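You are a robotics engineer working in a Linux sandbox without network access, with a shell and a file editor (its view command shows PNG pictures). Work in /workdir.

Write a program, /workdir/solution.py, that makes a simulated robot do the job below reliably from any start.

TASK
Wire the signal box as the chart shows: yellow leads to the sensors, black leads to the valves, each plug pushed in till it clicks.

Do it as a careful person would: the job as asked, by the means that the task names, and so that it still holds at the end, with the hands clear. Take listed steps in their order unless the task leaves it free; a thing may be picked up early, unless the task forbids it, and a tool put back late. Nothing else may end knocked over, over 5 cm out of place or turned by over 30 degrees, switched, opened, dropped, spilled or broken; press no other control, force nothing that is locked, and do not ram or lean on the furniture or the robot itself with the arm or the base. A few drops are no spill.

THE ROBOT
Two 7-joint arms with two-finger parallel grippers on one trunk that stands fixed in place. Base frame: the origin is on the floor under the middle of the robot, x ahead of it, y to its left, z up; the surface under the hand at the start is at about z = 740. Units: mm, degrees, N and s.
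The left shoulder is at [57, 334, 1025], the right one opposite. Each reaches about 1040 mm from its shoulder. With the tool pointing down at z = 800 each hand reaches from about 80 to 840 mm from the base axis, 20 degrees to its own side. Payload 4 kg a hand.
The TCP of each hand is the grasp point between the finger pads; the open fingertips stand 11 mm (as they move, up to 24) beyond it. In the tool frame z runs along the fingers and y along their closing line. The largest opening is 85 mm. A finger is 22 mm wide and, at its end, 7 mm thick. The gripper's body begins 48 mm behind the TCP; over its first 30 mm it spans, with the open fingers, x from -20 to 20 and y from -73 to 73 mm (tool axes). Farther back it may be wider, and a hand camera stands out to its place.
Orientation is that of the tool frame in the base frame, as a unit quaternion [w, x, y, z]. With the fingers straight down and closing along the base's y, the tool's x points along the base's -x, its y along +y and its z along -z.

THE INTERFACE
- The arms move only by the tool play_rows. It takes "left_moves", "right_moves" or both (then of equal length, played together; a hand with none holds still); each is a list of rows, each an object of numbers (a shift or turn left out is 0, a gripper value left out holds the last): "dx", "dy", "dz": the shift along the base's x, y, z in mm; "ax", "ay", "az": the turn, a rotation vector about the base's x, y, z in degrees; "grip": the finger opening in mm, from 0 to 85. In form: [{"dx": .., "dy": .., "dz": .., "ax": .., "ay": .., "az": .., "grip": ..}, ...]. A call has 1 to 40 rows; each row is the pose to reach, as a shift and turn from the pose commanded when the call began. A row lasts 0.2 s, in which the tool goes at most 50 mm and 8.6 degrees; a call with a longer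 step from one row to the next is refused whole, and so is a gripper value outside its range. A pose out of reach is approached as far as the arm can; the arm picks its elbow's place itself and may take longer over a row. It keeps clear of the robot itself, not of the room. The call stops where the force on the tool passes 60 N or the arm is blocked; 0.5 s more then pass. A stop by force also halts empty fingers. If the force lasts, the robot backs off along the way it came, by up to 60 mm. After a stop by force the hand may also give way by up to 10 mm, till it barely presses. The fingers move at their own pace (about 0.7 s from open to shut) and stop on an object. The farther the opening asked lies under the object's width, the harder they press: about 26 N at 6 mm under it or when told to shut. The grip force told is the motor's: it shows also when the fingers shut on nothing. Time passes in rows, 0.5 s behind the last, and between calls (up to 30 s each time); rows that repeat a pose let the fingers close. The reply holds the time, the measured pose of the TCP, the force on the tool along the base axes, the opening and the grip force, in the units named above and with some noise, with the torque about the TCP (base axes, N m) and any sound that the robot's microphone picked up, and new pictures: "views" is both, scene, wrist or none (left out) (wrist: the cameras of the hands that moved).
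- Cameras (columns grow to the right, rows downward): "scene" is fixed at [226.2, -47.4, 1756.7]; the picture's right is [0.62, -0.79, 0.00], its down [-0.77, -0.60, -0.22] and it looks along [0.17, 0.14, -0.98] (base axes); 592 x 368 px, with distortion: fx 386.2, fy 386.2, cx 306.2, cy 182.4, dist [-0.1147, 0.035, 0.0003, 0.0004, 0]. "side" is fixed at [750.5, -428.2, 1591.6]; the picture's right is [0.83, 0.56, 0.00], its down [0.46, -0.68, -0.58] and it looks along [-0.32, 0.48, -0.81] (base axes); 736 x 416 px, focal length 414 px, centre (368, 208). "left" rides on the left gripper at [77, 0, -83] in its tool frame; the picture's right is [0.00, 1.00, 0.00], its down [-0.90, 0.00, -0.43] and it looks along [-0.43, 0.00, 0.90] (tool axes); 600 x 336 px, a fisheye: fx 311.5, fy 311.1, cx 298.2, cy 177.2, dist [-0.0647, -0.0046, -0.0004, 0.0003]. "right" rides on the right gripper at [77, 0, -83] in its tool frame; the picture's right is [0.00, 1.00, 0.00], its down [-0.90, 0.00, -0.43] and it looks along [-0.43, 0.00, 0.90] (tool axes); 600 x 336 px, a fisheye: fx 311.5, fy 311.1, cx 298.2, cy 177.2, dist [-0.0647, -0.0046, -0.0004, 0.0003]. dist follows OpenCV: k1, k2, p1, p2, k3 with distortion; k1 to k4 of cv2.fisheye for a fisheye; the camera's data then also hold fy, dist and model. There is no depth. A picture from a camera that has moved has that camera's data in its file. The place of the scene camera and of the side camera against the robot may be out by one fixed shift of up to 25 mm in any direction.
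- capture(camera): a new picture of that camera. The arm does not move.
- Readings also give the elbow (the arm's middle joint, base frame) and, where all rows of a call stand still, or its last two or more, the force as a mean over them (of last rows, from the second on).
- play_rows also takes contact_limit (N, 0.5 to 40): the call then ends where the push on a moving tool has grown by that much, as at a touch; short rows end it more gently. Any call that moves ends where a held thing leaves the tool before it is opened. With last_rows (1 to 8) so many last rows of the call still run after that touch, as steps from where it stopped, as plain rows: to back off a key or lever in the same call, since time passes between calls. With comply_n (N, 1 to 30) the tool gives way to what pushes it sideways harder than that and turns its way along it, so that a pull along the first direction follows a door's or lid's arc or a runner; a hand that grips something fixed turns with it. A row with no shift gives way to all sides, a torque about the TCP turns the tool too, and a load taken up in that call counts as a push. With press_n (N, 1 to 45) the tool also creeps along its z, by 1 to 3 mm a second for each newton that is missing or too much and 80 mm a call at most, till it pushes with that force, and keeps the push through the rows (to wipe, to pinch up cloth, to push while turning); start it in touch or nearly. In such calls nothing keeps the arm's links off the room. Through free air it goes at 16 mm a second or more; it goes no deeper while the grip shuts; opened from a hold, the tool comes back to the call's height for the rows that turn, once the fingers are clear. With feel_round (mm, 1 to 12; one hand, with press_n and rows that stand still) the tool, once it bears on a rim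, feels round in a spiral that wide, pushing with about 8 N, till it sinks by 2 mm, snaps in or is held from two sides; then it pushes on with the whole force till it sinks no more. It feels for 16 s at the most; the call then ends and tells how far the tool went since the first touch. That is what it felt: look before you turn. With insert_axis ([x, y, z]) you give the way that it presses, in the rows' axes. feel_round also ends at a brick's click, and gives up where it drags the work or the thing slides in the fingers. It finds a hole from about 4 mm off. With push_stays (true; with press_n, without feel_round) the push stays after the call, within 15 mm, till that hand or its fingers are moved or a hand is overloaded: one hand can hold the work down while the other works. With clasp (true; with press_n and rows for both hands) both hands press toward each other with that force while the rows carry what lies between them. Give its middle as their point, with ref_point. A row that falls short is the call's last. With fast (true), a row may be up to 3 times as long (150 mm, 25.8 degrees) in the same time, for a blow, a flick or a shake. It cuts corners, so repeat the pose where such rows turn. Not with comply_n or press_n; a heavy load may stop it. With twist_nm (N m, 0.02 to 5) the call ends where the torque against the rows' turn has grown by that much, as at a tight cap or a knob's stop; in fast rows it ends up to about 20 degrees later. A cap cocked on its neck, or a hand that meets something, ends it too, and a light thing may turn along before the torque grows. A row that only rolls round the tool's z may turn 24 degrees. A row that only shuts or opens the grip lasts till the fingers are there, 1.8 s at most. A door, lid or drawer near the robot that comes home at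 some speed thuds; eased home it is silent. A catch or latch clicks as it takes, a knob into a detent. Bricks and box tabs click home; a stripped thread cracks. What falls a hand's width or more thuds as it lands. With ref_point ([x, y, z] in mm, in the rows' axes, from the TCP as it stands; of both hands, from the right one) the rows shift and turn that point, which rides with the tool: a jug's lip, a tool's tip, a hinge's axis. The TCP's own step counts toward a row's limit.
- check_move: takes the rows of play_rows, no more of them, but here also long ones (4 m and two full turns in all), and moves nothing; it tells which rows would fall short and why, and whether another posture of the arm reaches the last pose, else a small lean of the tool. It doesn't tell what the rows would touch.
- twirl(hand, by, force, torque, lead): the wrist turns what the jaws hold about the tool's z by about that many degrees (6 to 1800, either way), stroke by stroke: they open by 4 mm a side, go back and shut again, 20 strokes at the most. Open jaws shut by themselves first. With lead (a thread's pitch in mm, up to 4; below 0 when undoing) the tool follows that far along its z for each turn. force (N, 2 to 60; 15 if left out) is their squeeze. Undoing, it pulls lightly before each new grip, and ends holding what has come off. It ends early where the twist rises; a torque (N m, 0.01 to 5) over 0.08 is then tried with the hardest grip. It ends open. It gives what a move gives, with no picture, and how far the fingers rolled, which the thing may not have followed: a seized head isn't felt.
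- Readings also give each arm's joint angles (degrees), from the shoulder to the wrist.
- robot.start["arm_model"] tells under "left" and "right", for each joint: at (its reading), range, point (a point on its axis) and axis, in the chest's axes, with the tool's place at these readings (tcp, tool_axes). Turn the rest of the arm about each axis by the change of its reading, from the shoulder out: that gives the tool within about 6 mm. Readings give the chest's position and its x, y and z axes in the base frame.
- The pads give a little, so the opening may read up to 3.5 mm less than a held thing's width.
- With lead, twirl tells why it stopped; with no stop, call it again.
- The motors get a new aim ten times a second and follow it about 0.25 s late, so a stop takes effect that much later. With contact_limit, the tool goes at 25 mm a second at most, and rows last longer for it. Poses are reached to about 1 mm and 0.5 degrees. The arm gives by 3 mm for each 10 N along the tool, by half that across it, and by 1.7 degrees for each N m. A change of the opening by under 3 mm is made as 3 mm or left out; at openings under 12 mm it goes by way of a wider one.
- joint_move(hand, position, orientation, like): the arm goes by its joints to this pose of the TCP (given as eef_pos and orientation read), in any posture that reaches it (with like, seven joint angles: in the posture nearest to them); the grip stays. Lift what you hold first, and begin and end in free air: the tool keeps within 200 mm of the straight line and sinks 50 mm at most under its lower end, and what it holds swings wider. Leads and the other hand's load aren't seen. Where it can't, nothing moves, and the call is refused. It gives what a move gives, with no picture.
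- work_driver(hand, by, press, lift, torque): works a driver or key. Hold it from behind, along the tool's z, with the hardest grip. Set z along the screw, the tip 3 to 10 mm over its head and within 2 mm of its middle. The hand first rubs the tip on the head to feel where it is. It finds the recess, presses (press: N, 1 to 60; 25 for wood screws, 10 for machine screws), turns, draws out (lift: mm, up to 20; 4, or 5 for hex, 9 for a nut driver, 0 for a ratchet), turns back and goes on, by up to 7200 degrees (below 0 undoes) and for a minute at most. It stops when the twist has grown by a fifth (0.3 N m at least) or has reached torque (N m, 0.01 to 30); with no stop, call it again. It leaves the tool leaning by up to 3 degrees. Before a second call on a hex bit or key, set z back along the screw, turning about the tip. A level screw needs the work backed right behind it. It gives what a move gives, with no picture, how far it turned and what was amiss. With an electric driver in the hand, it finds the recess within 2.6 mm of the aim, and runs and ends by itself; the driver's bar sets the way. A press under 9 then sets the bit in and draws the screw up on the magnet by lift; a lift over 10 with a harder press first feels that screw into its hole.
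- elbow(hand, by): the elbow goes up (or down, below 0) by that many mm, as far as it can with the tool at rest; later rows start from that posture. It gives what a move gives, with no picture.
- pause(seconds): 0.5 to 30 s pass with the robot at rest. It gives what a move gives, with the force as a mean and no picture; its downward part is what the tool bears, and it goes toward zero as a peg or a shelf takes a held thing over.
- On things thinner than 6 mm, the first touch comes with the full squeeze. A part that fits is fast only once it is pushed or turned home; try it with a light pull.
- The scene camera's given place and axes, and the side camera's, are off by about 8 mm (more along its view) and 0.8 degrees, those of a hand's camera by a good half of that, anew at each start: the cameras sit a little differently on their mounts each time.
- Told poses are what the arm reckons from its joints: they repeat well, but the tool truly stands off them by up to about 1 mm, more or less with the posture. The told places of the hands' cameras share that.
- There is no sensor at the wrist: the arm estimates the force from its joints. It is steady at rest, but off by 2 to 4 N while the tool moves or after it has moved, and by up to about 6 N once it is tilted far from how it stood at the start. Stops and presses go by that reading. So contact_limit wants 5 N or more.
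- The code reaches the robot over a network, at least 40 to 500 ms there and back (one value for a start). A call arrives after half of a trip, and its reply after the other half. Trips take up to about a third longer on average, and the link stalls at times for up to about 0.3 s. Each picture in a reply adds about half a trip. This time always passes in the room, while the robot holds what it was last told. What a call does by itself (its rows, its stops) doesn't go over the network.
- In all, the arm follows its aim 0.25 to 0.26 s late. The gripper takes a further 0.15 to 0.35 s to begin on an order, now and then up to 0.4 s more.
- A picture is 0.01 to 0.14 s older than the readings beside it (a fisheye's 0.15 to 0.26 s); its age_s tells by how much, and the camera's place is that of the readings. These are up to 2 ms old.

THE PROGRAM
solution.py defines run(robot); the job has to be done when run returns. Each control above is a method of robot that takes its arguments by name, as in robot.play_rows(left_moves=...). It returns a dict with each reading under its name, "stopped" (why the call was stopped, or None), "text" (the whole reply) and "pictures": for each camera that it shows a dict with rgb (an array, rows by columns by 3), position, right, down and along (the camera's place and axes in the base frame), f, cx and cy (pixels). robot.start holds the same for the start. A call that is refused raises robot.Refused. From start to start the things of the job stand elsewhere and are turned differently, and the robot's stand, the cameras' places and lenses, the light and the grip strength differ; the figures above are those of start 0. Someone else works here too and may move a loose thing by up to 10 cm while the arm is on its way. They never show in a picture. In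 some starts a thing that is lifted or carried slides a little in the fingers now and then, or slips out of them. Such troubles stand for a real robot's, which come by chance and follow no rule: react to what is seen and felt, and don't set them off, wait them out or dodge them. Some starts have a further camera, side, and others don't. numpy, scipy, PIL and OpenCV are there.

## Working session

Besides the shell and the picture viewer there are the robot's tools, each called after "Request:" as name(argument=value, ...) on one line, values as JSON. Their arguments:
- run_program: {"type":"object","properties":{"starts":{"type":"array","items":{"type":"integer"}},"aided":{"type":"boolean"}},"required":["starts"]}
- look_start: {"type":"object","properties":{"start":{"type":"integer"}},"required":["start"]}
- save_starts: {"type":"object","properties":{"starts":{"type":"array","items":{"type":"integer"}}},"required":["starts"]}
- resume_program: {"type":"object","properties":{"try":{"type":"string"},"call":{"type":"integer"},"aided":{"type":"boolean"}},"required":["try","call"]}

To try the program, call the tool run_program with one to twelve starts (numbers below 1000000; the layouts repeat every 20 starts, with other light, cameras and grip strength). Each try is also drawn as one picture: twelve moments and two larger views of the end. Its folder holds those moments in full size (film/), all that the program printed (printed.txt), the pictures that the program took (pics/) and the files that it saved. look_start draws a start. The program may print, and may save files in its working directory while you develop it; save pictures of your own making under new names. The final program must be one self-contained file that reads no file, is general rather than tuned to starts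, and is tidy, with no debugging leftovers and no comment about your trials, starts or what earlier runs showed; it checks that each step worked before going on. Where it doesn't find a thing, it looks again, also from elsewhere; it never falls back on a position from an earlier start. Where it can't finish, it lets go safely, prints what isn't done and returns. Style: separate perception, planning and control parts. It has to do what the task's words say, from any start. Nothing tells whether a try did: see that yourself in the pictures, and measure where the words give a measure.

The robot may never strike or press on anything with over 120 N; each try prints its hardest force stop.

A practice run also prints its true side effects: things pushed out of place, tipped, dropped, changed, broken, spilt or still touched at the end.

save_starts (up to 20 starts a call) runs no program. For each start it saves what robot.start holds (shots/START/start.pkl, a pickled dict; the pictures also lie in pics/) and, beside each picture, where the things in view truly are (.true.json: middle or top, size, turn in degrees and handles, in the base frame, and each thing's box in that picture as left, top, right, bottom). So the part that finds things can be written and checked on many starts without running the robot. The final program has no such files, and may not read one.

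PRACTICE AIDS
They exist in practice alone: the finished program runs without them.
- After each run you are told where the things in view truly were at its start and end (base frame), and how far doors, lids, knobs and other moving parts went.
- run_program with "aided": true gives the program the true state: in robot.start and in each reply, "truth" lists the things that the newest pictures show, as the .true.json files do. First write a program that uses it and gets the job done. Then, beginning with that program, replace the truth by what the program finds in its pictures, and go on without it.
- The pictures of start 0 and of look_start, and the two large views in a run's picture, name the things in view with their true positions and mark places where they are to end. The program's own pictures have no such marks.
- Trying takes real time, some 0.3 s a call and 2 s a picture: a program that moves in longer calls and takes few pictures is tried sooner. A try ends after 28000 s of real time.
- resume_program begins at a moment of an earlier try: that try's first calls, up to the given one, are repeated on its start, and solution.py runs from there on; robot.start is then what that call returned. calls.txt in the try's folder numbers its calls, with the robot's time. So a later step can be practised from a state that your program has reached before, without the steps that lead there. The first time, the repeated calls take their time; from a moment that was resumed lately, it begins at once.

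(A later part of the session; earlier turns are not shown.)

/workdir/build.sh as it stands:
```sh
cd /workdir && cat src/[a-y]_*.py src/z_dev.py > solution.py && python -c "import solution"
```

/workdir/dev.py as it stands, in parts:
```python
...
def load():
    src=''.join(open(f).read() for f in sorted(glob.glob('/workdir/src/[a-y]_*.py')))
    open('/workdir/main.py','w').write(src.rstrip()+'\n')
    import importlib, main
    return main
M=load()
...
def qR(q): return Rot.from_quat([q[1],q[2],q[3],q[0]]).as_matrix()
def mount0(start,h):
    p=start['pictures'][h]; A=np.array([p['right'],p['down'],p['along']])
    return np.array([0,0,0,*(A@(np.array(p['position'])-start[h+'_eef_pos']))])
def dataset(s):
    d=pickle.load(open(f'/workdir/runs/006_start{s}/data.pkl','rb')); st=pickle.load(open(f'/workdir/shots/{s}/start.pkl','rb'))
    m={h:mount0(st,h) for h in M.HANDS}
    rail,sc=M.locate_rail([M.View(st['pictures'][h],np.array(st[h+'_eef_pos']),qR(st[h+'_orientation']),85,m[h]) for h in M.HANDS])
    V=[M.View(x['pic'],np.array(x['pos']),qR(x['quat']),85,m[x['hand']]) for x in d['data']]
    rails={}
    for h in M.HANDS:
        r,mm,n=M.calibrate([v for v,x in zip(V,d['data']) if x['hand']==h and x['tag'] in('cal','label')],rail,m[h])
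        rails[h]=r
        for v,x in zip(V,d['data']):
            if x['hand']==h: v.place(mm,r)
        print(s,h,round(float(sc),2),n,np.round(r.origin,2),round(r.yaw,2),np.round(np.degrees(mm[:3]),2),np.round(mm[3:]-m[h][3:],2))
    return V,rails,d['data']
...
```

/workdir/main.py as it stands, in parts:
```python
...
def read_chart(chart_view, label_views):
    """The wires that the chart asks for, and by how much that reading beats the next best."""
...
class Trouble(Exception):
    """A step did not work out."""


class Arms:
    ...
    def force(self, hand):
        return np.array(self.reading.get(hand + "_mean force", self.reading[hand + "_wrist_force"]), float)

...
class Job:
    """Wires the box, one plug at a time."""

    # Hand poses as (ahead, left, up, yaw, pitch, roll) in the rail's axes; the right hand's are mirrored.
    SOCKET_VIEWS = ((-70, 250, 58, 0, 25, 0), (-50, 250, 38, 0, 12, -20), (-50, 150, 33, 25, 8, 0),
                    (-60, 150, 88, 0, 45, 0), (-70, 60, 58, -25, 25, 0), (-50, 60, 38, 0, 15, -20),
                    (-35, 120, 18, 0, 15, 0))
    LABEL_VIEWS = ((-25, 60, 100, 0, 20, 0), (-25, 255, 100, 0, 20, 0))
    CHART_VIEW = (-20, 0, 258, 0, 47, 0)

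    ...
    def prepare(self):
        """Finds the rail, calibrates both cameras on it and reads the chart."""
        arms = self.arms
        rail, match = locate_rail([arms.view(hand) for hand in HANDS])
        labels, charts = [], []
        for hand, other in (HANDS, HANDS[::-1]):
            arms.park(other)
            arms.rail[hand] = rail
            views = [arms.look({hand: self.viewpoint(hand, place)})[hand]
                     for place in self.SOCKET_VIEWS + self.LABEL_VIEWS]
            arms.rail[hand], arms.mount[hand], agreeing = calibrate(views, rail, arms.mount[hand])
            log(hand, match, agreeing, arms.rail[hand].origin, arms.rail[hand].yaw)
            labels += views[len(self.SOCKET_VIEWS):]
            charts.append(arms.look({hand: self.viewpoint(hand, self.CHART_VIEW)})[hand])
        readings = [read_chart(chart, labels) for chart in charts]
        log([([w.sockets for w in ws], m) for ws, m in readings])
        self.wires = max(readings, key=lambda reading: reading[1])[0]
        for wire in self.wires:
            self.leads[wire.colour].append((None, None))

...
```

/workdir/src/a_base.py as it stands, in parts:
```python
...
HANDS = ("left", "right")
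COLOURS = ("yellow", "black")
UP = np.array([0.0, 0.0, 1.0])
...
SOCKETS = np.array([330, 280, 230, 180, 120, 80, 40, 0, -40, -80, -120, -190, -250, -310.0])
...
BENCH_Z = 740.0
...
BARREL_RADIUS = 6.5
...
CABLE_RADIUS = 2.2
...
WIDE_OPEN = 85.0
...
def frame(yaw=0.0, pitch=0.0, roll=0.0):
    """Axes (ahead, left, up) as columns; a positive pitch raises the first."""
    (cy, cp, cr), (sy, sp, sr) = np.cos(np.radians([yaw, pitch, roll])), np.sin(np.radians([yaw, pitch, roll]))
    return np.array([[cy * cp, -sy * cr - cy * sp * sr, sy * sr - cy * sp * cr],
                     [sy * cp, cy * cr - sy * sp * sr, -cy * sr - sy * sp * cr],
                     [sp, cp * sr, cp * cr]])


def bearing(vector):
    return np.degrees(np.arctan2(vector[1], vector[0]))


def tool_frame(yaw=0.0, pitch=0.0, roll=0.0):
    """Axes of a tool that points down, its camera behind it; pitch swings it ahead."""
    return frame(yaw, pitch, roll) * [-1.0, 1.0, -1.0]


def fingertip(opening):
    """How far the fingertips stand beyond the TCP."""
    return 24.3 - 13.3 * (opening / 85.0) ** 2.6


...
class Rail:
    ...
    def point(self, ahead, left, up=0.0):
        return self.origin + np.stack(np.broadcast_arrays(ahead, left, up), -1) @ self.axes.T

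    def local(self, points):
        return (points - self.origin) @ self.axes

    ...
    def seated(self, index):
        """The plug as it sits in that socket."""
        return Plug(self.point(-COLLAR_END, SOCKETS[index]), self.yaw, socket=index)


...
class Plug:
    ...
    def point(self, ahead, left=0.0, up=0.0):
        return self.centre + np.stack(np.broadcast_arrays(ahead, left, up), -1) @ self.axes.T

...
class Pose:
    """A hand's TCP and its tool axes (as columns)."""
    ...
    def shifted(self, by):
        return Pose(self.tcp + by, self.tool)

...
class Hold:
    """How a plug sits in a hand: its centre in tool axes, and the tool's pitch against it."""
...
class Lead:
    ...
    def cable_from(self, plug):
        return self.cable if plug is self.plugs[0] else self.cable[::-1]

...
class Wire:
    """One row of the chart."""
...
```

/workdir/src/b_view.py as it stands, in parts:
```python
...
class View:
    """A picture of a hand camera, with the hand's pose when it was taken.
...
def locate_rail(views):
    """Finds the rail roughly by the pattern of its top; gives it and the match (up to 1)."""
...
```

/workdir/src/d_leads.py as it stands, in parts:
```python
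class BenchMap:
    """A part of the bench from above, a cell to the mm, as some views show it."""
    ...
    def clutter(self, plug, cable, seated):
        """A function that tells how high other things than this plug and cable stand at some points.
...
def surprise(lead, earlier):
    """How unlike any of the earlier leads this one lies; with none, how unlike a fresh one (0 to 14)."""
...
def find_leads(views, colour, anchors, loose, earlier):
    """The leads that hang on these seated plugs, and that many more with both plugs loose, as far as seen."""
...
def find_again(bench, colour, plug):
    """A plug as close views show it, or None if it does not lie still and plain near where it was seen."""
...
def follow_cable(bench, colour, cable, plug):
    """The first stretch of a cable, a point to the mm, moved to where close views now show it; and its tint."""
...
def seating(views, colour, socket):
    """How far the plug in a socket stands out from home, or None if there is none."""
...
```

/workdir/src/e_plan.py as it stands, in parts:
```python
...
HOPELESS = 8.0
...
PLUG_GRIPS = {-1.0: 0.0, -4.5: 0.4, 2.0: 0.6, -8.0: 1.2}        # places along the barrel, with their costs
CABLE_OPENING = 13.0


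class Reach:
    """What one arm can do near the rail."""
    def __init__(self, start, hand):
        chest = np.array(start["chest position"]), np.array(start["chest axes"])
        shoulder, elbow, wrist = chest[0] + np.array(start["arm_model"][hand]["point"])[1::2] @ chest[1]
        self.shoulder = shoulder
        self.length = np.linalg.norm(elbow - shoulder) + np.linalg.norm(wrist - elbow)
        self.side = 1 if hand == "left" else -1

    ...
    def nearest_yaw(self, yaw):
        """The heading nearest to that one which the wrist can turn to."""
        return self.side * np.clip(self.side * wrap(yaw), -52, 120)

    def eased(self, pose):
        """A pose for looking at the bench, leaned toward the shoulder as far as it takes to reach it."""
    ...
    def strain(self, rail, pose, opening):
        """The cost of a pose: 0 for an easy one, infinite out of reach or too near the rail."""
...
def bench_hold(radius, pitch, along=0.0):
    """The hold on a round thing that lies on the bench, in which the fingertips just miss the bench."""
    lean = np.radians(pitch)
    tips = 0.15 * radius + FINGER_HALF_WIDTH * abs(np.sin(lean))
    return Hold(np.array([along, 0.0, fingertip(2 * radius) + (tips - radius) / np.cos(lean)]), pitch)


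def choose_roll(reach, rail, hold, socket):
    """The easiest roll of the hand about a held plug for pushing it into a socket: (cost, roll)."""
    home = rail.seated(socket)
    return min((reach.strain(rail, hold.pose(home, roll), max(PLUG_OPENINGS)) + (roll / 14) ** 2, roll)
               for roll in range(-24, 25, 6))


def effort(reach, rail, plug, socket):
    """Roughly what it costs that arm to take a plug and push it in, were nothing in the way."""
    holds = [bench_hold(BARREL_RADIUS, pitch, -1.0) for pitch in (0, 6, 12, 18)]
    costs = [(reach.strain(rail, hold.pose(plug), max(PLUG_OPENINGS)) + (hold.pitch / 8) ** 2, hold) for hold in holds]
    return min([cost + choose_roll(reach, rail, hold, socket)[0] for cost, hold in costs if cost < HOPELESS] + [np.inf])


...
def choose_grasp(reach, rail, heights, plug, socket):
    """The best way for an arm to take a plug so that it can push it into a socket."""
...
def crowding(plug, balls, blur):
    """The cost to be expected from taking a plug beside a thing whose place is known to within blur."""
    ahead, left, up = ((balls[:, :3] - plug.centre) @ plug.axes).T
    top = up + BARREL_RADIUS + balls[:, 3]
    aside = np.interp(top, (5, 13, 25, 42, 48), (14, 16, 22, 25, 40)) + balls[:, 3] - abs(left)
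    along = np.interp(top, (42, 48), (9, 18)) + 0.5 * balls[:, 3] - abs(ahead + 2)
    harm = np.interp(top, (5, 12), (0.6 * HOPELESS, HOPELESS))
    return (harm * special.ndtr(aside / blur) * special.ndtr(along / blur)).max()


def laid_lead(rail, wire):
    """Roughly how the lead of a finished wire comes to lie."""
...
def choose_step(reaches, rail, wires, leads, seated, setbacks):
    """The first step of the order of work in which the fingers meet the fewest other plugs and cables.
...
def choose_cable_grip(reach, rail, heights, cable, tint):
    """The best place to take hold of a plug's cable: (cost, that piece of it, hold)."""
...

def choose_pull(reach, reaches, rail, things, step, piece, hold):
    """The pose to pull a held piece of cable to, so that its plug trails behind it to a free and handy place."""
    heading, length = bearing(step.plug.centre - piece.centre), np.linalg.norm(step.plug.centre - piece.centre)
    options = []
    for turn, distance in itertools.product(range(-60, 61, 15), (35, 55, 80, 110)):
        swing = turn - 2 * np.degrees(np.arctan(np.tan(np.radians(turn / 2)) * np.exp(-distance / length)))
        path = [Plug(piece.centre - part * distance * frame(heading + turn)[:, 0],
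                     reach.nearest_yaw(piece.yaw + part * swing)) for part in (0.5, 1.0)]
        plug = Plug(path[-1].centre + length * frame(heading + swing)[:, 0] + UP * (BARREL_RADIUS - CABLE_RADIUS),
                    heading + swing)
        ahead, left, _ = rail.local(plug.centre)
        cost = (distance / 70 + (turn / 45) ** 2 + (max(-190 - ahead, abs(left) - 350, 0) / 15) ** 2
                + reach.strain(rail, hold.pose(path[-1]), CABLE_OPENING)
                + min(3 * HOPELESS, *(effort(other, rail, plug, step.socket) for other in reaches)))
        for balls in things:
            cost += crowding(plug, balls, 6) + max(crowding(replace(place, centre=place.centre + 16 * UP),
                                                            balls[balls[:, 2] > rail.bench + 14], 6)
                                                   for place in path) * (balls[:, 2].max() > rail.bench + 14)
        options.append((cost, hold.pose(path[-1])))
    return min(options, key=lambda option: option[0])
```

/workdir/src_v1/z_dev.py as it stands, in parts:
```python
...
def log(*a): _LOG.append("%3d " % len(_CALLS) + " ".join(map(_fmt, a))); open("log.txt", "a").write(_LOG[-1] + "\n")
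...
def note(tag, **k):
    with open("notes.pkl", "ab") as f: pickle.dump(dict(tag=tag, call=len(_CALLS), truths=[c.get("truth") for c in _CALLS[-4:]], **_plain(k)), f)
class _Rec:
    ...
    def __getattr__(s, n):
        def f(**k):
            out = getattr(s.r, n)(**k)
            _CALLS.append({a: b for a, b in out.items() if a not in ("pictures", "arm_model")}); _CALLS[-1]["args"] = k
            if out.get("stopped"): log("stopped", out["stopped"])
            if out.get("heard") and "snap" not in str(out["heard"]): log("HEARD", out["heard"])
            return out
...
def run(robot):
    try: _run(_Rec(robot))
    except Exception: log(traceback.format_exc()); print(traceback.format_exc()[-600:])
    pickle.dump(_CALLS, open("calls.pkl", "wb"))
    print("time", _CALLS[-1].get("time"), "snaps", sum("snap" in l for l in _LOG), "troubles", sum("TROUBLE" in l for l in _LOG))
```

```bash
cd /workdir; python - <<'E'
p='src/e_plan.py'; s=open(p).read()
s=s.replace("harm = np.interp(top, (5, 12), (0.6 * HOPELESS, HOPELESS))","harm = np.interp(top, (0, 4, 12), (0, 0.6 * HOPELESS, HOPELESS))")
a=s.index('def choose_pull(')
s=s[:a]+'''def choose_pull(reach, reaches, rail, things, step, piece, hold):
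    """Where to lift and pull a held piece of cable, so that its plug trails to a free and handy place: (cost, pose)."""
    heading, length = bearing(step.plug.centre - piece.centre), np.linalg.norm(step.plug.centre - piece.centre)
    options = []
    for turn, distance in itertools.product(range(-60, 61, 15), (35, 55, 80, 110)):
        swing = turn - 2 * np.degrees(np.arctan(np.tan(np.radians(turn / 2)) * np.exp(-distance / length)))
        middle, end = (Plug(piece.centre + frame(heading + turn) @ [-part * distance, 0, PULL_HEIGHT],
                            reach.nearest_yaw(piece.yaw + part * swing)) for part in (0.5, 1.0))
        plug = Plug(end.centre + frame(heading + swing) @ [length, 0, BARREL_RADIUS - CABLE_RADIUS - PULL_HEIGHT],
                    heading + swing)
        ahead, left, _ = rail.local(plug.centre)
        cost = (distance / 70 + (turn / 45) ** 2 + (max(-190 - ahead, abs(left) - 350, 0) / 15) ** 2
                + reach.strain(rail, hold.pose(end), CABLE_OPENING)
                + min(3 * HOPELESS, *(effort(other, rail, plug, step.socket) for other in reaches))
                + sum(crowding(plug, balls, 6) + max(crowding(middle, balls, 6), crowding(end, balls, 6)) / 2
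                      for balls in things))
        options.append((cost, hold.pose(end)))
    return min(options, key=lambda option: option[0])
'''
s=s.replace("CABLE_OPENING = 13.0\n","CABLE_OPENING = 13.0\nPULL_HEIGHT = 13.0\n")
open(p,'w').write(s)
E
cat > src/f_ctrl.py <<'E'


# =============================================================================
# Control
# =============================================================================

class Trouble(Exception):
    """A step did not work out."""


class Blocked(Trouble):
    """The fingers cannot get a proper hold of a plug where it lies."""


class Arms:
    """Moves the hands from pose to pose, and keeps the robot's last reading and what it has heard."""

    def __init__(self, robot):
        self.robot, self.reading, self.heard = robot, robot.start, ""

    def play(self, paths, grip=None, step=40.0, rest=2, **options):
        """Takes each hand through its poses, then rests for some rows; tells whether nothing stopped it."""
        tracks = {hand: hand.track(poses, step) for hand, poses in paths.items()}
        length = max(map(len, tracks.values())) + rest
        for first in range(0, length, 40):
            moves, last = {}, min(first + 40, length)
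            for hand, track in tracks.items():
                poses = [track[min(index, len(track) - 1)] for index in range(first, last)]
                moves[hand.name + "_moves"] = [hand.row(pose, grip) for pose in poses]
                hand.aim = poses[-1]
            self.reading = self.robot.play_rows(**moves, **(options if last == length else {**options, "views": "none"}))
            self.heard += str(self.reading.get("heard") or "")
            if self.reading["stopped"]:
                for hand in paths:
                    hand.aim = hand.pose
                return False
        return True

    def look(self, goals):
        """Opens these hands, takes them to their poses and gives their views."""
        paths = {hand: hand.over(hand.reach.eased(goal), BENCH_Z + 105) for hand, goal in goals.items()}
        if not self.play(paths, WIDE_OPEN, views="wrist"):
            raise Trouble(f"a hand is stopped on its way: {self.reading['stopped']}")
        for hand in goals:
            hand.aim = hand.pose
        return [hand.view() for hand in goals]


class Hand:
    """One arm with its gripper and its camera, and what it does with plugs and cables."""
    STIFFNESS = 2.0         # N for each mm that the hand is held back in a level push

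    def __init__(self, arms, name):
        self.arms, self.name = arms, name
        self.reach = Reach(arms.reading, name)
        self.aim, self.rail = self.pose, None
        picture = arms.reading["pictures"][name]
        axes = np.array([picture[key] for key in ("right", "down", "along")])
        self.mount = np.r_[0.0, 0.0, 0.0, axes @ (picture["position"] - self.aim.tcp)]

    def read(self, key):
        return np.array(self.arms.reading[f"{self.name}_{key}"], float)

    @property
    def pose(self):
        return Pose(self.read("eef_pos"), Rotation.from_quat(np.roll(self.read("orientation"), -1)).as_matrix())

    @property
    def opening(self):
        return float(self.read("width"))

    def view(self):
        return View(self.arms.reading["pictures"][self.name], self.pose, self.opening, self.mount, self.rail)

    def track(self, poses, step):
        """The poses of the rows that lead through these poses."""
        track = [self.aim]
        for goal in poses:
            start = track[-1]
            turn = Rotation.from_matrix(goal.tool @ start.tool.T).as_rotvec(degrees=True)
            count = int(max(np.linalg.norm(goal.tcp - start.tcp) / step, np.linalg.norm(turn) / 7)) + 1
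            track += [Pose(start.tcp + (goal.tcp - start.tcp) * part,
                           Rotation.from_rotvec(turn * part, degrees=True).as_matrix() @ start.tool)
                      for part in np.arange(1, count + 1) / count]
        return track[1:]

    def row(self, pose, grip):
        turn = Rotation.from_matrix(pose.tool @ self.aim.tool.T).as_rotvec(degrees=True)
        row = dict(zip(("dx", "dy", "dz", "ax", "ay", "az"), map(float, [*(pose.tcp - self.aim.tcp), *turn])))
        return row if grip is None else {**row, "grip": float(grip)}

    def over(self, goal, height):
        """A path to a pose that crosses at no less than that height."""
        return [pose.shifted(UP * (height - pose.tcp[2])) for pose in (self.aim, goal) if pose.tcp[2] < height] + [goal]

    def play(self, *poses, **options):
        return self.arms.play({self: poses}, **options)

    def go(self, *poses, **options):
        """Like play, through free air: makes sure that the hand arrives."""
        for path in (poses, poses[-1:]):
            if not self.play(*path, **options):
                raise Trouble(f"the {self.name} hand is stopped on its way: {self.arms.reading['stopped']}")
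            self.aim = self.pose
            if np.linalg.norm(self.aim.tcp - poses[-1].tcp) < 3:
                return
        raise Trouble(f"the {self.name} hand does not get where it is sent")

    def park(self):
        goal = Pose(np.array([420.0, 480.0 * self.reach.side, 1080.0]), tool_frame())
        if np.linalg.norm(self.aim.tcp - goal.tcp) > 5:
            self.play(*self.over(goal, BENCH_Z + 105))
            self.aim = self.pose

    def viewpoint(self, ahead, left, up, yaw=0.0, pitch=0.0, roll=0.0):
        """A pose given in the rail's axes for the left hand; the right hand's is its mirror image."""
        side = self.reach.side
        return Pose(self.rail.point(ahead, side * left, up), tool_frame(self.rail.yaw + side * yaw, pitch, side * roll))

    def look_closely(self, point, yaw, radius):
        """A map of the bench round a point, from views along that heading: from both sides and from above."""
        yaw, foot, views = self.reach.nearest_yaw(yaw), np.r_[point[:2], self.rail.bench], []
        for ahead, left, pitch in ((0, 55, 8), (25, 0, -8), (0, -55, 8)):
            views += self.arms.look({self: Pose(foot + frame(yaw) @ [ahead, left, 110], tool_frame(yaw, pitch))})
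        return BenchMap(views, point, radius)

    def grip(self, pose, opening, widths, leeway):
        """Sinks the open fingers to within leeway of a pose and shuts them on a thing between these widths."""
        self.go(pose.shifted(85 * UP), grip=opening, rest=5)
        self.play(pose.shifted(54 * UP), step=16, rest=0)
        self.play(pose, step=3, contact_limit=8)
        high = (self.pose.tcp - pose.tcp)[2]
        log("down", self.pose.tcp - pose.tcp, self.read("wrist_force"))
        if high > leeway:
            self.play(self.aim.shifted(85 * UP), step=12)
            raise Blocked("something is under the fingers")
        self.play(self.aim, grip=0, rest=6)
        log("width", self.opening)
        if not widths[0] < self.opening < widths[1]:
            self.let_go(opening)
            raise Blocked("the fingers do not shut on the right thing")

    def let_go(self, opening):
        """Opens the fingers that far, and draws them up clear of everything."""
        self.play(self.aim, grip=opening, rest=5)
        self.play(self.aim.shifted(12 * UP), self.aim.shifted(UP * (self.rail.bench + 125 - self.aim.tcp[2])), step=12)
        self.aim = self.pose

    def take(self, plug, grasp):
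        """Grips a plug by its barrel; gives the hold that came of it."""
        self.grip(grasp.hold.pose(plug), grasp.opening, (12.2, 13.5), leeway=3.4)
        pose = self.pose
        return Hold((plug.centre - pose.tcp) @ pose.tool * [1, 0, 1], grasp.hold.pitch)

    def carry(self, goal):
        """Draws a held plug back and up, and takes it over the seated ones to a pose."""
        clear = self.aim.shifted(8 * (UP + self.aim.tool[:, 0]))
        height = self.rail.origin[2] + fingertip(2 * BARREL_RADIUS) + 17
        self.go(clear, *(pose.shifted(UP * (height - pose.tcp[2])) for pose in (clear, goal)), goal, step=18)

    def push_in(self, home):
        """Pushes a held plug that stands before its socket to its home pose; tells whether it clicked."""
        ahead, since = self.rail.axes[:, 0], len(self.arms.heard)

        def clicked():
            return self.arms.heard.rfind("snap", since) > self.arms.heard.rfind("pop", since)

        def move(over, up):
            if not self.play(home.shifted(over * ahead + up * UP), step=2.5) or self.opening < 11:
                raise Trouble("the plug has left the fingers")
            return -self.read("mean force") @ ahead

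        for entry, force in ((0, 17), (2.5, 17), (-2.5, 17), (5, 19), (-5, 19)):
            idle = move(-13, entry)
            over, wiggles = -3.0, [1.3, -1.3, 2.6, -2.6, 3.9, -3.9]
            push = move(over, entry) - idle
            while not clicked() and over < 16:
                in_hole = (home.tcp - self.pose.tcp) @ ahead < 6
                if push < force - 3:
                    over += min((force - push) / self.STIFFNESS, 7)
                    push = move(over, entry) - idle
                elif in_hole and wiggles:
                    entry = wiggles.pop(0)
                    push = move(over, entry) - idle
                else:
                    break
            log("push", entry, "over", over, "short", (home.tcp - self.pose.tcp) @ ahead, "force", push, self.arms.heard[since:])
            if clicked():
                self.play(self.aim.shifted(ahead * ((self.pose.tcp - self.aim.tcp) @ ahead)), step=2.5, rest=1)
                return True
            move(-16, entry)
        return False

    def plug_in(self, plug, grasp, socket):
        """Takes a plug and pushes it into a socket; if it will not click, lays it back."""
        hold = self.take(plug, grasp)
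        taken = self.aim
        home = hold.pose(self.rail.seated(socket), choose_roll(self.reach, self.rail, hold, socket)[1])
        try:
            self.carry(home.shifted(-22 * self.rail.axes[:, 0]))
            if not self.push_in(home):
                self.carry(taken.shifted(UP))
                raise Trouble("the plug does not click")
        finally:
            self.let_go(22)

    def pull(self, pose, goal):
        """Grips a cable at one pose, and pulls it to another."""
        self.grip(pose, CABLE_OPENING, (1.0, 7.5), leeway=2.5)
        try:
            self.go(self.aim.shifted(PULL_HEIGHT * UP), goal, goal.shifted(UP * (3 - PULL_HEIGHT)), step=7)
        finally:
            self.let_go(CABLE_OPENING)


class Job:
    """Wires the box, one plug at a time."""
    MOST_STEPS = 45
    MOST_SETBACKS = 7       # at one socket

    # Where the hands look from: ahead, left, up, yaw, pitch, roll, as Hand.viewpoint takes them.
    SOCKET_VIEWS = ((-70, 250, 58, 0, 25, 0), (-50, 250, 38, 0, 12, -20), (-50, 150, 33, 25, 8, 0),
                    (-60, 150, 88, 0, 45, 0), (-70, 60, 58, -25, 25, 0), (-50, 60, 38, 0, 15, -20),
                    (-35, 120, 18, 0, 15, 0))
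    LABEL_VIEWS = ((-25, 60, 100, 0, 20, 0), (-25, 255, 100, 0, 20, 0))
    CHART_VIEWS = ((-20, 0, 258, 0, 47, 0), (-40, 30, 230, 0, 55, 0), (-60, -20, 270, 0, 42, 0))
    # Rows of views along the rail: ahead, up, pitch.
    NEAR_ROW, FAR_ROW, SOCKET_ROW = (-117, 158, -15), (-237, 158, -15), (-15, 70, 5)

    def __init__(self, robot):
        self.arms = Arms(robot)
        self.hands = [Hand(self.arms, name) for name in HANDS]
        self.reaches = [hand.reach for hand in self.hands]
        self.wires, self.leads, self.seated, self.setbacks = [], [], set(), Counter()
        self.pops_seen_to = 0

    @property
    def rail(self):
        return self.hands[0].rail

    def alone(self, hand):
        """Gets the other hand out of that one's way."""
        self.hands[hand is self.hands[0]].park()
        return hand

    def find_rail(self):
        views = [hand.view() for hand in self.hands]
        for ahead, out in ((430, 200), (520, 280), (400, 140), (None, None)):
            rail, match = locate_rail(views)
            log("rail", match)
            if match > 0.45:
                return rail
            if ahead:
                views = self.arms.look({hand: Pose(np.array([ahead, out * hand.reach.side, 1080.0]), tool_frame())
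                                        for hand in self.hands})
        raise Trouble("the sockets are not found")

    def calibrate(self, hand):
        """Fits the hand's camera and its idea of the rail to the sockets; gives its views of their labels."""
        for back in (0, 12, -8):
            views = [self.arms.look({hand: hand.viewpoint(ahead - back, *rest)})[0]
                     for ahead, *rest in self.SOCKET_VIEWS + self.LABEL_VIEWS]
            rail, mount, agreeing = calibrate(views, hand.rail, hand.mount)
            log(hand.name, agreeing, rail.origin, rail.yaw)
            if agreeing >= 30:
                hand.rail, hand.mount = rail, mount
                return views[len(self.SOCKET_VIEWS):]
        raise Trouble(f"the {hand.name} camera does not make out the sockets")

    def prepare(self):
        """Finds the rail, calibrates both cameras on it and reads the chart."""
        rail, labels, readings = self.find_rail(), [], []
        for hand in self.hands:
            hand.rail = rail
            labels += self.calibrate(self.alone(hand))
            rail = hand.rail
        for place, hand in itertools.product(self.CHART_VIEWS, self.hands[::-1]):
            readings.append(read_chart(self.arms.look({self.alone(hand): hand.viewpoint(*place)})[0], labels))
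            self.wires, margin = max(readings, key=lambda reading: reading[1])
            log([wire.sockets for wire in self.wires], margin)
            if margin > 0.15:
                break
        if not self.wires:
            raise Trouble("the chart cannot be read")

    def look_along(self, ahead, up, pitch):
        """Four views in a row before the rail."""
        return [view for outs in ((290, 95), (95, 290))
                for view in self.arms.look({hand: hand.viewpoint(ahead, out, up, pitch=pitch)
                                            for hand, out in zip(self.hands, outs)})]

    def survey(self):
        """Finds the unfinished leads, looking from more places while one is missing or in doubt."""
        views, earlier, sure = [], self.leads, {}
        found = {colour: [] for colour in COLOURS}
        for row in (self.NEAR_ROW, self.FAR_ROW, self.SOCKET_ROW):
            views += self.look_along(*row)
            for colour in [colour for colour in COLOURS if not sure.get(colour)]:
                taken = [self.seated & set(wire.sockets) for wire in self.wires if wire.colour == colour]
                anchors = [self.rail.seated(*sockets) for sockets in taken if len(sockets) == 1]
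                known = [lead for lead in earlier if lead.colour == colour]
                found[colour] = find_leads(views, colour, anchors, taken.count(set()), known)
                sure[colour] = (len(found[colour]) == len(anchors) + taken.count(set())
                                and all(lead.doubt < 12 or (known and surprise(lead, known) < 3) for lead in found[colour]))
            if all(sure.values()):
                break
        self.leads = sum(found.values(), [])
        log("survey", len(views), sure, [round(float(lead.doubt), 1) for lead in self.leads])
        note("survey", views=views, leads=self.leads, seated=self.seated)
        return all(sure.values())

    def inspect(self):
        """Looks whether the plugs that have clicked are still home."""
        self.pops_seen_to = self.arms.heard.count("pop")
        views = self.look_along(*self.SOCKET_ROW)
        note("inspect", views=views, seated=self.seated)
        for wire in self.wires:
            for socket in self.seated & set(wire.sockets):
                gap = seating(views, wire.colour, socket)
                log("gap", socket, gap)
                if gap is None:
                    self.seated.remove(socket)

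    def things_beside(self, step):
        """The shapes of all the leads, but for the plug of that step."""
        return ([lead.balls(but=step.plug if lead is step.lead else None) for lead in self.leads]
                + [laid_lead(self.rail, wire).balls() for wire in self.wires if self.seated >= set(wire.sockets)])

    def pull_free(self, step):
        """Pulls a plug by its cable to where it can be taken."""
        cable = step.lead.cable_from(step.plug)
        piece = Plug(cable[14], bearing(cable[8] - cable[20]))
        hand = self.alone(min(self.hands, key=lambda hand: min(effort(hand.reach, hand.rail, piece, step.socket), 6) * 0
                              + min(hand.reach.strain(hand.rail, bench_hold(CABLE_RADIUS, 5).pose(piece), CABLE_OPENING), 20)
                              - hand.reach.side * piece.centre[1] / 200))
        bench = hand.look_closely(piece.centre, piece.yaw, 130)
        plug = find_again(bench, step.lead.colour, step.plug) or step.plug
        cable, tint = follow_cable(bench, step.lead.colour, cable, plug)
        cost, piece, hold = choose_cable_grip(hand.reach, hand.rail, bench.clutter(plug, cable, self.seated), cable, tint)
        note("tug", views=bench.views, colour=step.lead.colour, plug=plug, cable=cable, piece=piece, hold=hold, seated=self.seated,
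             lead=step.lead.cable_from(step.plug))
        if cost > 3 * HOPELESS:
            raise Trouble("there is no free place on the cable")
        total, goal = choose_pull(hand.reach, self.reaches, hand.rail, self.things_beside(step), step, piece, hold)
        log("TUG", hand.name, cost, hand.rail.local(piece.centre), piece.yaw, "to", hand.rail.local(goal.tcp), total)
        hand.pull(hold.pose(piece), goal)

    def put_in(self, step):
        """Takes the plug of a step with the better hand, and pushes it in."""
        costs = {hand: effort(hand.reach, hand.rail, step.plug, step.socket) - hand.reach.side * step.plug.centre[1] / 500
                 for hand in self.hands}
        hand = min(costs, key=costs.get)
        log("STEP", step.lead.colour, self.rail.local(step.plug.centre)[:2], step.plug.yaw, "to", step.socket, hand.name, costs[hand])
        if costs[hand] > 2 * HOPELESS:
            raise Blocked("no hand can bring the plug to its socket from there")
        bench = self.alone(hand).look_closely(step.plug.centre, step.plug.yaw, 75)
        plug = find_again(bench, step.lead.colour, step.plug)
        note("close", views=bench.views, colour=step.lead.colour, guess=step.plug, seen=plug, seated=self.seated,
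             lead=step.lead.cable_from(step.plug), socket=step.socket, hand=hand.name)
        if plug is None:
            raise (Blocked if self.setbacks[step.socket] else Trouble)("the plug is not where it was seen")
        cable, _ = follow_cable(bench, step.lead.colour, step.lead.cable_from(step.plug), plug)
        grasp = choose_grasp(hand.reach, hand.rail, bench.clutter(plug, cable, self.seated), plug, step.socket)
        log("grasp", grasp.cost, grasp.opening, grasp.hold.centre[0], grasp.hold.pitch, "score", plug.score, plug.centre[2] - hand.rail.bench)
        if grasp.cost > HOPELESS:
            raise Blocked("there is no room for the fingers")
        hand.plug_in(plug, grasp, step.socket)
        self.seated.add(step.socket)
        log("SEATED", step.socket)

    def work_on(self, step):
        try:
            try:
                self.put_in(step)
            except Blocked as why:
                log("BLOCKED", why)
                self.setbacks[step.socket] += 1
                self.pull_free(step)
        except Trouble as why:
            log("TROUBLE", why)
            self.setbacks[step.socket] += 1

    def wire_up(self):
        for _ in range(self.MOST_STEPS):
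            if len(self.seated) == len(SOCKETS) or self.arms.heard.count("pop") > self.pops_seen_to:
                self.inspect()
            if len(self.seated) == len(SOCKETS):
                return
            self.survey()
            step = choose_step(self.reaches, self.rail, self.wires, self.leads, self.seated, self.setbacks)
            if step is None or self.setbacks[step.socket] > self.MOST_SETBACKS:
                raise Trouble("the other plugs cannot be put in")
            self.work_on(step)

    def do(self):
        try:
            self.prepare()
            self.wire_up()
        except Trouble as trouble:
            print(f"Giving up: {trouble}.")
        for hand in self.hands:
            hand.park()
        empty = sorted(set(range(len(SOCKETS))) - self.seated)
        if empty:
            print("Not done: no plug is home in these sockets, counted from the left:", [index + 1 for index in empty])
        else:
            print("All leads are wired as the chart shows.")


def run(robot):
    Job(robot).do()
E
sed -i 's/sum("snap" in l for l in _LOG), "troubles"/sum("SEATED" in l for l in _LOG), "blocked", sum("BLOCKED" in l for l in _LOG), "pops", sum("HEARD" in l for l in _LOG), "troubles"/; s/if out.get("heard") and "snap" not in str(out\["heard"\])/if out.get("heard") and str(out["heard"]) != "snap"/' src/z_dev.py; sh build.sh
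cat > t12.py <<'E'
# planner on the fresh layouts, from the start pictures
from dev import *
import time
M.log=lambda *a: L.append(a)
W=[M.Wire('yellow',s) for s in((0,5),(1,7),(2,4),(3,6))]+[M.Wire('black',s) for s in((9,11),(10,12),(8,13))]
import os, collections
D=pickle.load(open('tmp/fresh.pkl','rb')) if os.path.exists('tmp/fresh.pkl') else {}
for s in range(20):
    st=pickle.load(open(f'shots/{s}/start.pkl','rb'))
    if s not in D:
        V=[M.View(st['pictures'][h],M.Pose(np.array(st[h+'_eef_pos']),qR(st[h+'_orientation'])),85,mount0(st,h)) for h in M.HANDS]
        rail,sc=M.locate_rail(V)
        for v in V: v.rail=rail
        D[s]=rail,M.find_leads(V,'yellow',[],4,[])+M.find_leads(V,'black',[],3,[]); pickle.dump(D,open('tmp/fresh.pkl','wb'))
    rail,leads=D[s]; R=[M.Reach(st,h) for h in M.HANDS]; seated=set(); L=[]; out=[]; n=len(leads); t0=time.time()
    while leads:
        step=M.choose_step(R,rail,W,leads,seated,collections.Counter())
        w=next(w for w in W if step.socket in w.sockets); seated|=set(w.sockets); leads=[l for l in leads if l is not step.lead]
        out.append('%s%d>%d(%.0f)'%(step.lead.colour[0],rail.local(step.plug.centre)[1],step.socket,L[-1][1]))
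    print(s,n,int(rail.origin[0]),*out,'%.1fs'%(time.time()-t0))
E
python t12.py
```

```text
0 7 578 y202>4(7) y10>3(7) b-138>13(4) b-175>9(5) b-273>10(5) y88>7(5) y290>5(0) 2.2s
1 7 735 y119>3(16) y234>4(16) y267>5(16) b-105>12(16) y0>1(15) b-92>8(11) b-206>9(8) 1.4s
2 6 678 b-125>11(3) b-267>10(3) y191>7(3) y141>2(3) y313>5(3) y17>3(3) 1.4s
3 7 730 b-132>12(18) y117>0(20) y178>6(20) b-171>9(20) y258>4(18) y16>1(15) b-295>8(11) 1.2s
4 7 737 b-100>11(15) y48>1(15) y117>6(14) y324>5(14) b-229>12(13) b-271>8(9) y205>4(9) 1.6s
5 7 580 b-74>11(14) b-288>10(14) y157>4(15) y63>3(15) y278>5(15) b-214>13(15) y76>7(10) 2.3s
6 7 734 b-186>9(13) b-311>10(13) y146>0(13) y54>3(12) y213>1(12) y328>4(8) b-53>8(6) 1.4s
7 7 688 b-267>10(15) y116>2(17) y28>3(18) b-97>13(19) b-157>9(19) y312>5(18) y124>7(12) 1.2s
8 7 722 b-90>12(16) y158>4(17) y60>3(15) b-181>9(15) b-272>8(12) y279>5(11) y101>7(8) 1.2s
9 6 676 b-169>9(13) b-209>10(13) y122>0(15) y204>4(10) y11>3(10) b-70>8(10) 1.2s
10 7 684 b-173>10(11) b-102>11(11) y129>6(12) y204>2(12) y298>5(9) b-307>8(10) y38>1(8) 1.4s
11 7 624 b-142>12(13) y57>7(14) y299>5(15) y177>6(15) b-172>9(16) y5>2(14) b-271>8(4) 1.2s
12 7 580 y91>1(9) b-164>9(10) y175>2(11) b-120>13(12) b-259>10(9) y107>6(10) y312>5(6) 1.9s
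13 7 678 y186>7(13) y131>2(14) b-289>8(15) b-129>12(16) b-175>9(16) y320>5(14) y32>3(8) 1.8s
14 7 720 y131>2(14) y294>5(14) y10>1(14) b-128>11(12) b-193>10(12) b-302>8(9) y170>6(7) 1.2s
15 7 724 y203>4(12) b-118>11(13) y35>1(13) y86>6(13) y319>5(9) b-220>12(9) b-307>8(5) 1.3s
16 7 632 y156>2(11) y37>3(10) y262>5(11) b-112>13(12) b-182>9(13) b-300>10(11) y210>1(12) 1.6s
17 7 676 y124>2(16) y300>5(18) y16>3(20) b-133>11(19) b-265>10(20) b-188>8(22) y206>1(13) 1.8s
18 7 681 b-179>9(16) y203>4(17) y55>1(18) b-59>8(19) y161>3(17) y306>5(9) b-331>10(9) 1.6s
19 6 729 y179>7(16) b-120>11(17) b-312>10(17) y147>2(18) y60>3(18) b-198>8(13) 0.8s
```

Request:
run_program(starts=[0,9], aided=true)

```text
start 0: the program ran to its end; ended at 1063 s after 401 calls; force stops 0; side effects: none; picture: runs/012_start0/film.png
truly, at the start (base frame, mm): yellow lead middle [346.0, 329.0, 743.0]; yellow plug middle [472.0, 330.0, 746.0], turned -101.0 degrees; yellow plug middle [463.0, 281.0, 746.0], turned -101.0 degrees; yellow lead middle [424.0, 228.0, 743.0]; yellow plug middle [549.0, 242.0, 746.0], turned -95.0 degrees; yellow plug middle [545.0, 193.0, 746.0], turned -95.0 degrees; yellow lead middle [349.0, 58.0, 743.0]; yellow plug middle [455.0, 126.0, 746.0], turned -69.0 degrees; yellow plug middle [473.0, 79.0, 746.0], turned -69.0 degrees; yellow lead middle [418.0, -35.0, 743.0]; yellow plug middle [541.0, -4.0, 746.0], turned -87.0 degrees; yellow plug middle [543.0, -54.0, 746.0], turned -87.0 degrees; black lead middle [383.0, -128.0, 743.0]; black plug middle [507.0, -102.0, 746.0], turned -90.0 degrees; black plug middle [507.0, -152.0, 746.0], turned -90.0 degrees; black lead middle [361.0, -195.0, 744.0]
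truly, at the end (base frame, mm): yellow lead middle [461.0, 194.0, 766.0]; yellow plug middle [567.0, 320.0, 782.0], turned -90.0 degrees; yellow plug middle [567.0, 70.0, 782.0], turned -90.0 degrees; yellow lead middle [447.0, 161.0, 759.0]; yellow plug middle [567.0, 220.0, 782.0], turned -90.0 degrees; yellow plug middle [567.0, 110.0, 782.0], turned -90.0 degrees; yellow lead middle [468.0, 133.0, 765.0]; yellow plug middle [566.0, 270.0, 782.0], turned -89.0 degrees; yellow plug middle [567.0, -10.0, 782.0], turned -91.0 degrees; yellow lead middle [470.0, 137.0, 771.0]; yellow plug middle [567.0, 170.0, 782.0], turned -90.0 degrees; yellow plug middle [567.0, 30.0, 782.0], turned -90.0 degrees; black lead middle [466.0, -197.0, 762.0]; black plug middle [566.0, -51.0, 782.0], turned -86.0 degrees; black plug middle [567.0, -320.0, 782.0], turned -90.0 degrees; black lead middle [446.0, -144.0, 762.0]
All leads are wired as the chart shows.
time 1062.6 snaps 16 blocked 2 pops 2 troubles 1

start 9: the program ran to its end; ended at 1016 s after 393 calls; force stops 0; side effects: none; picture: runs/012_start9/film.png
truly, at the start (base frame, mm): yellow lead middle [523.0, 266.0, 743.0]; yellow plug middle [650.0, 264.0, 746.0], turned -102.0 degrees; yellow plug middle [639.0, 216.0, 746.0], turned -102.0 degrees; yellow lead middle [514.0, 100.0, 743.0]; yellow plug middle [633.0, 142.0, 746.0], turned -82.0 degrees; yellow plug middle [641.0, 93.0, 746.0], turned -82.0 degrees; yellow lead middle [510.0, -53.0, 743.0]; yellow plug middle [613.0, 10.0, 746.0], turned -76.0 degrees; yellow plug middle [640.0, -34.0, 746.0], turned -69.0 degrees; yellow lead middle [454.0, -83.0, 745.0]; yellow plug middle [583.0, -103.0, 747.0], turned -105.0 degrees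; yellow plug middle [558.0, -144.0, 746.0], turned -104.0 degrees; black lead middle [431.0, -199.0, 743.0]; black plug middle [557.0, -182.0, 746.0], turned -94.0 degrees; black plug middle [553.0, -232.0, 746.0], turned -94.0 degrees; black lead middle [525.0, -241.0, 744.0]
truly, at the end (base frame, mm): yellow lead middle [561.0, 95.0, 766.0]; yellow plug middle [666.0, 220.0, 782.0], turned -90.0 degrees; yellow plug middle [667.0, -30.0, 782.0], turned -90.0 degrees; yellow lead middle [548.0, -10.0, 764.0]; yellow plug middle [666.0, 70.0, 782.0], turned -90.0 degrees; yellow plug middle [667.0, -70.0, 782.0], turned -91.0 degrees; yellow lead middle [546.0, 65.0, 760.0]; yellow plug middle [666.0, 120.0, 782.0], turned -90.0 degrees; yellow plug middle [666.0, 10.0, 781.0], turned -91.0 degrees; yellow lead middle [567.0, 30.0, 767.0]; yellow plug middle [667.0, 170.0, 782.0], turned -89.0 degrees; yellow plug middle [667.0, -110.0, 782.0], turned -90.0 degrees; black lead middle [565.0, -285.0, 765.0]; black plug middle [667.0, -150.0, 782.0], turned -90.0 degrees; black plug middle [666.0, -420.0, 782.0], turned -90.0 degrees; black lead middle [546.0, -242.0, 759.0]
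All leads are wired as the chart shows.
time 1015.8 snaps 15 blocked 5 pops 1 troubles 1
```

```bash
cd /workdir; cat runs/012_start0/log.txt | grep -v " gap "; grep " gap " runs/012_start0/log.txt | awk '{printf "%s:%s=%s ", $1,$3,$4}'
```

```text
  0 rail 0.85
 10 left 67 [580.9 -9.5 782.7] 0.11
 20 right 62 [581.3 -9.8 781.8] -0.03
 21 [(0, 5), (1, 7), (2, 4), (3, 6), (9, 11), (10, 12), (8, 13)] 0.36
 27 survey 12 {'yellow': True, 'black': False} [7.2, 7.4, 7.9, 7.6, 88.9, 126.3, 115.4]
 27 plan 7.32
 27 STEP yellow [-36.0 203.0] -5.89 to 4 left -0.39
 31 grasp 0.00 21.00 -1.00 0 score 0.88 6.52
 34 down [0.5 -0.4 0.1] [1.8 2.0 1.9]
 35 width 12.80
 44 push 2.60 over 6.87 short -1.11 force 11.32 snap
 47 SEATED 4
 49 survey 4 {'yellow': True, 'black': True} [6.2, 7.9, 7.8, 7.3, 35.1, 118.8, 86.3]
 49 plan 6.12
 49 STEP yellow [-49.0 304.0] 36.11 to 2 left -0.59
 53 grasp 0.00 21.00 -1.00 0 score 0.87 6.16
 56 down [-0.6 0.6 0.4] [2.6 0.8 0.1]
 57 width 12.80
 64 push -1.30 over 5.48 short -0.89 force 10.72 snap
 67 SEATED 2
 69 survey 4 {'yellow': True, 'black': True} [7.5, 8.0, 7.7, 131.8, 116.1, 85.1]
 69 plan 6.84
 69 STEP yellow [-41.0 6.0] 0.11 to 3 left 0.01
 73 grasp 0.00 21.00 -1.00 0 score 0.90 6.57
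 76 down [-0.2 -0.4 0.3] [2.1 0.5 0.6]
 77 width 12.80
 82 push 0 over 5.91 short -1.46 force 8.28 snap
 85 SEATED 3
 87 survey 4 {'yellow': True, 'black': True} [6.5, 7.8, 7.4, 132.5, 120.5, 85.4]
 87 plan 9.97
 87 STEP yellow [-20.0 -16.0] -29.89 to 6 left inf
 87 BLOCKED no hand can bring the plug to its socket from there
 91 TUG left 0.28 [-50.9 3.8 -39.8] -31.27 to [-80.3 22.8 -4.4] 0.50
 94 down [0.2 -0.1 0.5] [0.1 -1.1 3.2]
 95 width 3.60
100 survey 4 {'yellow': True, 'black': True} [6.5, 8.7, 7.6, 34.6, 120.2, 86.8]
100 plan 6.93
100 STEP yellow [-48.0 5.0] -29.89 to 6 right -0.01
104 grasp 0.00 21.00 -1.00 0 score 0.85 6.57
107 down [-0.3 0.1 -0.1] [-0.2 0.8 1.6]
108 width 12.80
115 push 1.30 over 6.89 short -1.06 force 13.02 snap
118 SEATED 6
120 survey 4 {'yellow': True, 'black': True} [7.4, 7.8, 119.9, 133.2, 87.0]
120 plan 4.36
120 STEP black [-76.0 -142.0] 0.11 to 13 right -0.30
124 grasp 0.00 21.00 -1.00 0 score 0.82 6.60
127 down [-0.5 0.0 0.1] [-0.9 -0.1 -0.8]
128 width 12.80
135 push 1.30 over 5.72 short -0.68 force 10.43 snap
138 SEATED 13
144 survey 12 {'yellow': True, 'black': False} [7.8, 7.7, 25.5, 73.8, 84.3]
144 plan 3.98
144 STEP black [-82.0 -83.0] 54.11 to 8 left 0.20
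148 grasp 0.00 21.00 -1.00 0 score 0.81 6.52
151 down [-0.2 -0.4 0.4] [1.8 0.0 2.6]
152 width 12.80
157 push 0 over 8.19 short -1.96 force 9.26 snap
160 SEATED 8
162 survey 4 {'yellow': True, 'black': True} [8.7, 7.5, 119.7, 83.1]
162 plan 4.42
162 STEP black [-92.0 -179.0] -5.89 to 9 right -0.38
166 grasp 0.00 21.00 -1.00 0 score 0.78 6.55
169 down [0.0 -0.5 0.4] [-1.1 0.2 0.2]
170 width 12.80
177 push -1.30 over 4.55 short -0.77 force 9.37 snap
180 SEATED 9
186 survey 12 {'yellow': True, 'black': False} [7.5, 7.6, 12.8, 34.6]
186 plan 10.00
186 STEP black [-81.0 -275.0] -29.89 to 11 right -0.57
190 grasp 19.40 21.00 -4.50 -4 score 0.68 6.53
190 BLOCKED there is no room for the fingers
193 TUG right 0.58 [-122.8 -248.3 -39.8] -40.00 to [-232.7 -244.0 -4.4] 2.47
196 down [0.1 0.4 -0.2] [0.2 -1.4 0.5]
197 width 3.60
198 HEARD pop
208 survey 12 {'yellow': True, 'black': False} [7.5, 7.9, 19.8, 33.7, 87.0]
208 plan 10.34
208 STEP black [-113.0 -267.0] -41.89 to 13 right -0.55
212 grasp 0.00 21.00 -1.00 0 score 0.80 6.44
215 down [0.3 -0.2 -0.5] [-1.2 -1.0 0.9]
216 width 12.80
226 push -2.60 over 5.61 short -0.95 force 12.16 snap
229 SEATED 13
231 survey 4 {'yellow': True, 'black': True} [7.9, 8.6, 44.2, 87.5]
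231 plan 9.23
231 STEP black [-138.0 -299.0] -59.89 to 10 right -0.62
235 grasp 1.45 17.00 -1.00 -4 score 0.75 6.83
238 down [-0.8 -0.1 -0.4] [-0.4 -0.1 0.5]
239 width 12.80
244 push 0 over 4.60 short -1.26 force 7.85 snap
247 SEATED 10
253 survey 12 {'yellow': True, 'black': False} [7.9, 7.8, 23.4, 20.1]
253 plan 9.01
253 STEP black [-199.0 -345.0] -77.89 to 12 right -0.71
257 grasp 0.00 21.00 -1.00 0 score 0.77 6.64
260 down [0.0 -0.4 -0.0] [-1.1 -0.4 2.1]
261 width 12.80
266 push 0 over 5.44 short -0.88 force 9.26 snap
269 SEATED 12
271 survey 4 {'yellow': True, 'black': True} [7.8, 7.3, 29.1]
271 plan 7.73
271 STEP black [-203.0 -285.0] -77.89 to 11 right -0.59
275 grasp 0.00 21.00 -1.00 0 score 0.83 6.24
278 down [-0.3 -0.4 -0.4] [-1.1 -0.7 1.4]
279 width 12.80
285 push 1.30 over 5.08 short -1.31 force 7.03 snap
288 SEATED 11
290 survey 4 {'yellow': True, 'black': True} [8.4, 7.6]
290 plan 5.20
290 STEP yellow [-109.0 89.0] 24.11 to 7 left -0.16
294 grasp 0.00 21.00 -1.00 0 score 0.89 6.53
297 down [0.0 0.5 0.2] [1.7 1.2 0.3]
298 width 12.80
305 push -1.30 over 5.38 short -0.39 force 9.22 snap
308 SEATED 7
310 survey 4 {'yellow': True, 'black': True} [9.6, 7.8]
310 plan 6.76
310 STEP yellow [-74.0 170.0] 18.11 to 1 left -0.32
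314 grasp 0.00 21.00 -1.00 0 score 0.62 6.06
317 down [0.6 0.1 0.1] [0.9 1.6 1.8]
318 width 12.80
326 push 1.30 over 8.03 short -1.02 force 11.04 snap
329 HEARD pop
329 SEATED 1
337 survey 12 {'yellow': False, 'black': True} [14.8, 7.9]
337 plan 14.59
337 STEP yellow [-15.0 276.0] 6.11 to 3 left 4.08
341 TROUBLE the plug is not where it was seen
343 survey 4 {'yellow': True, 'black': True} [11.8, 7.8]
343 plan 3.79
343 STEP yellow [-53.0 161.0] -5.89 to 3 left -0.30
347 grasp 0.00 21.00 -1.00 2 score 0.90 6.64
350 down [-0.0 0.0 -0.4] [1.9 0.6 1.2]
351 width 12.80
356 push 0 over 6.23 short -0.98 force 7.63 snap
359 SEATED 3
361 survey 4 {'yellow': True, 'black': True} [7.8]
361 plan 0.06
361 STEP yellow [-119.0 291.0] -11.89 to 5 left -0.56
365 grasp 0.00 21.00 -1.00 0 score 0.89 6.46
368 down [0.0 0.2 -0.3] [1.8 0.4 0.3]
369 width 12.80
374 push 0 over 5.50 short -0.73 force 10.19 snap
377 SEATED 5
379 survey 4 {'yellow': True, 'black': True} [5.2]
379 plan 0.00
379 STEP yellow [-105.0 336.0] 54.11 to 0 left -0.65
383 grasp 0.00 21.00 -1.00 0 score 0.84 6.47
386 down [-0.2 -0.1 0.2] [2.6 2.4 1.6]
387 width 12.80
394 push 1.30 over 6.39 short -1.08 force 9.53 snap
397 SEATED 0
202:2=-0.50 202:4=-0.50 202:3=-0.50 202:6=-0.50 202:9=-1.00 202:8=0.50 202:13=None 331:1=-1.00 331:7=-0.50 331:2=-1.00 331:4=-1.00 331:3=None 331:6=-0.50 331:9=-1.00 331:11=0.00 331:10=-0.50 331:12=0.00 331:8=0.50 331:13=-0.50 399:0=-1.50 399:5=-1.00 399:1=-0.50 399:7=-1.00 399:2=-1.00 399:4=-1.00 399:3=-1.00 399:6=-1.00 399:9=-1.00 399:11=-0.50 399:10=-0.50 399:12=-0.50 399:8=0.50 399:13=-1.00 
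```

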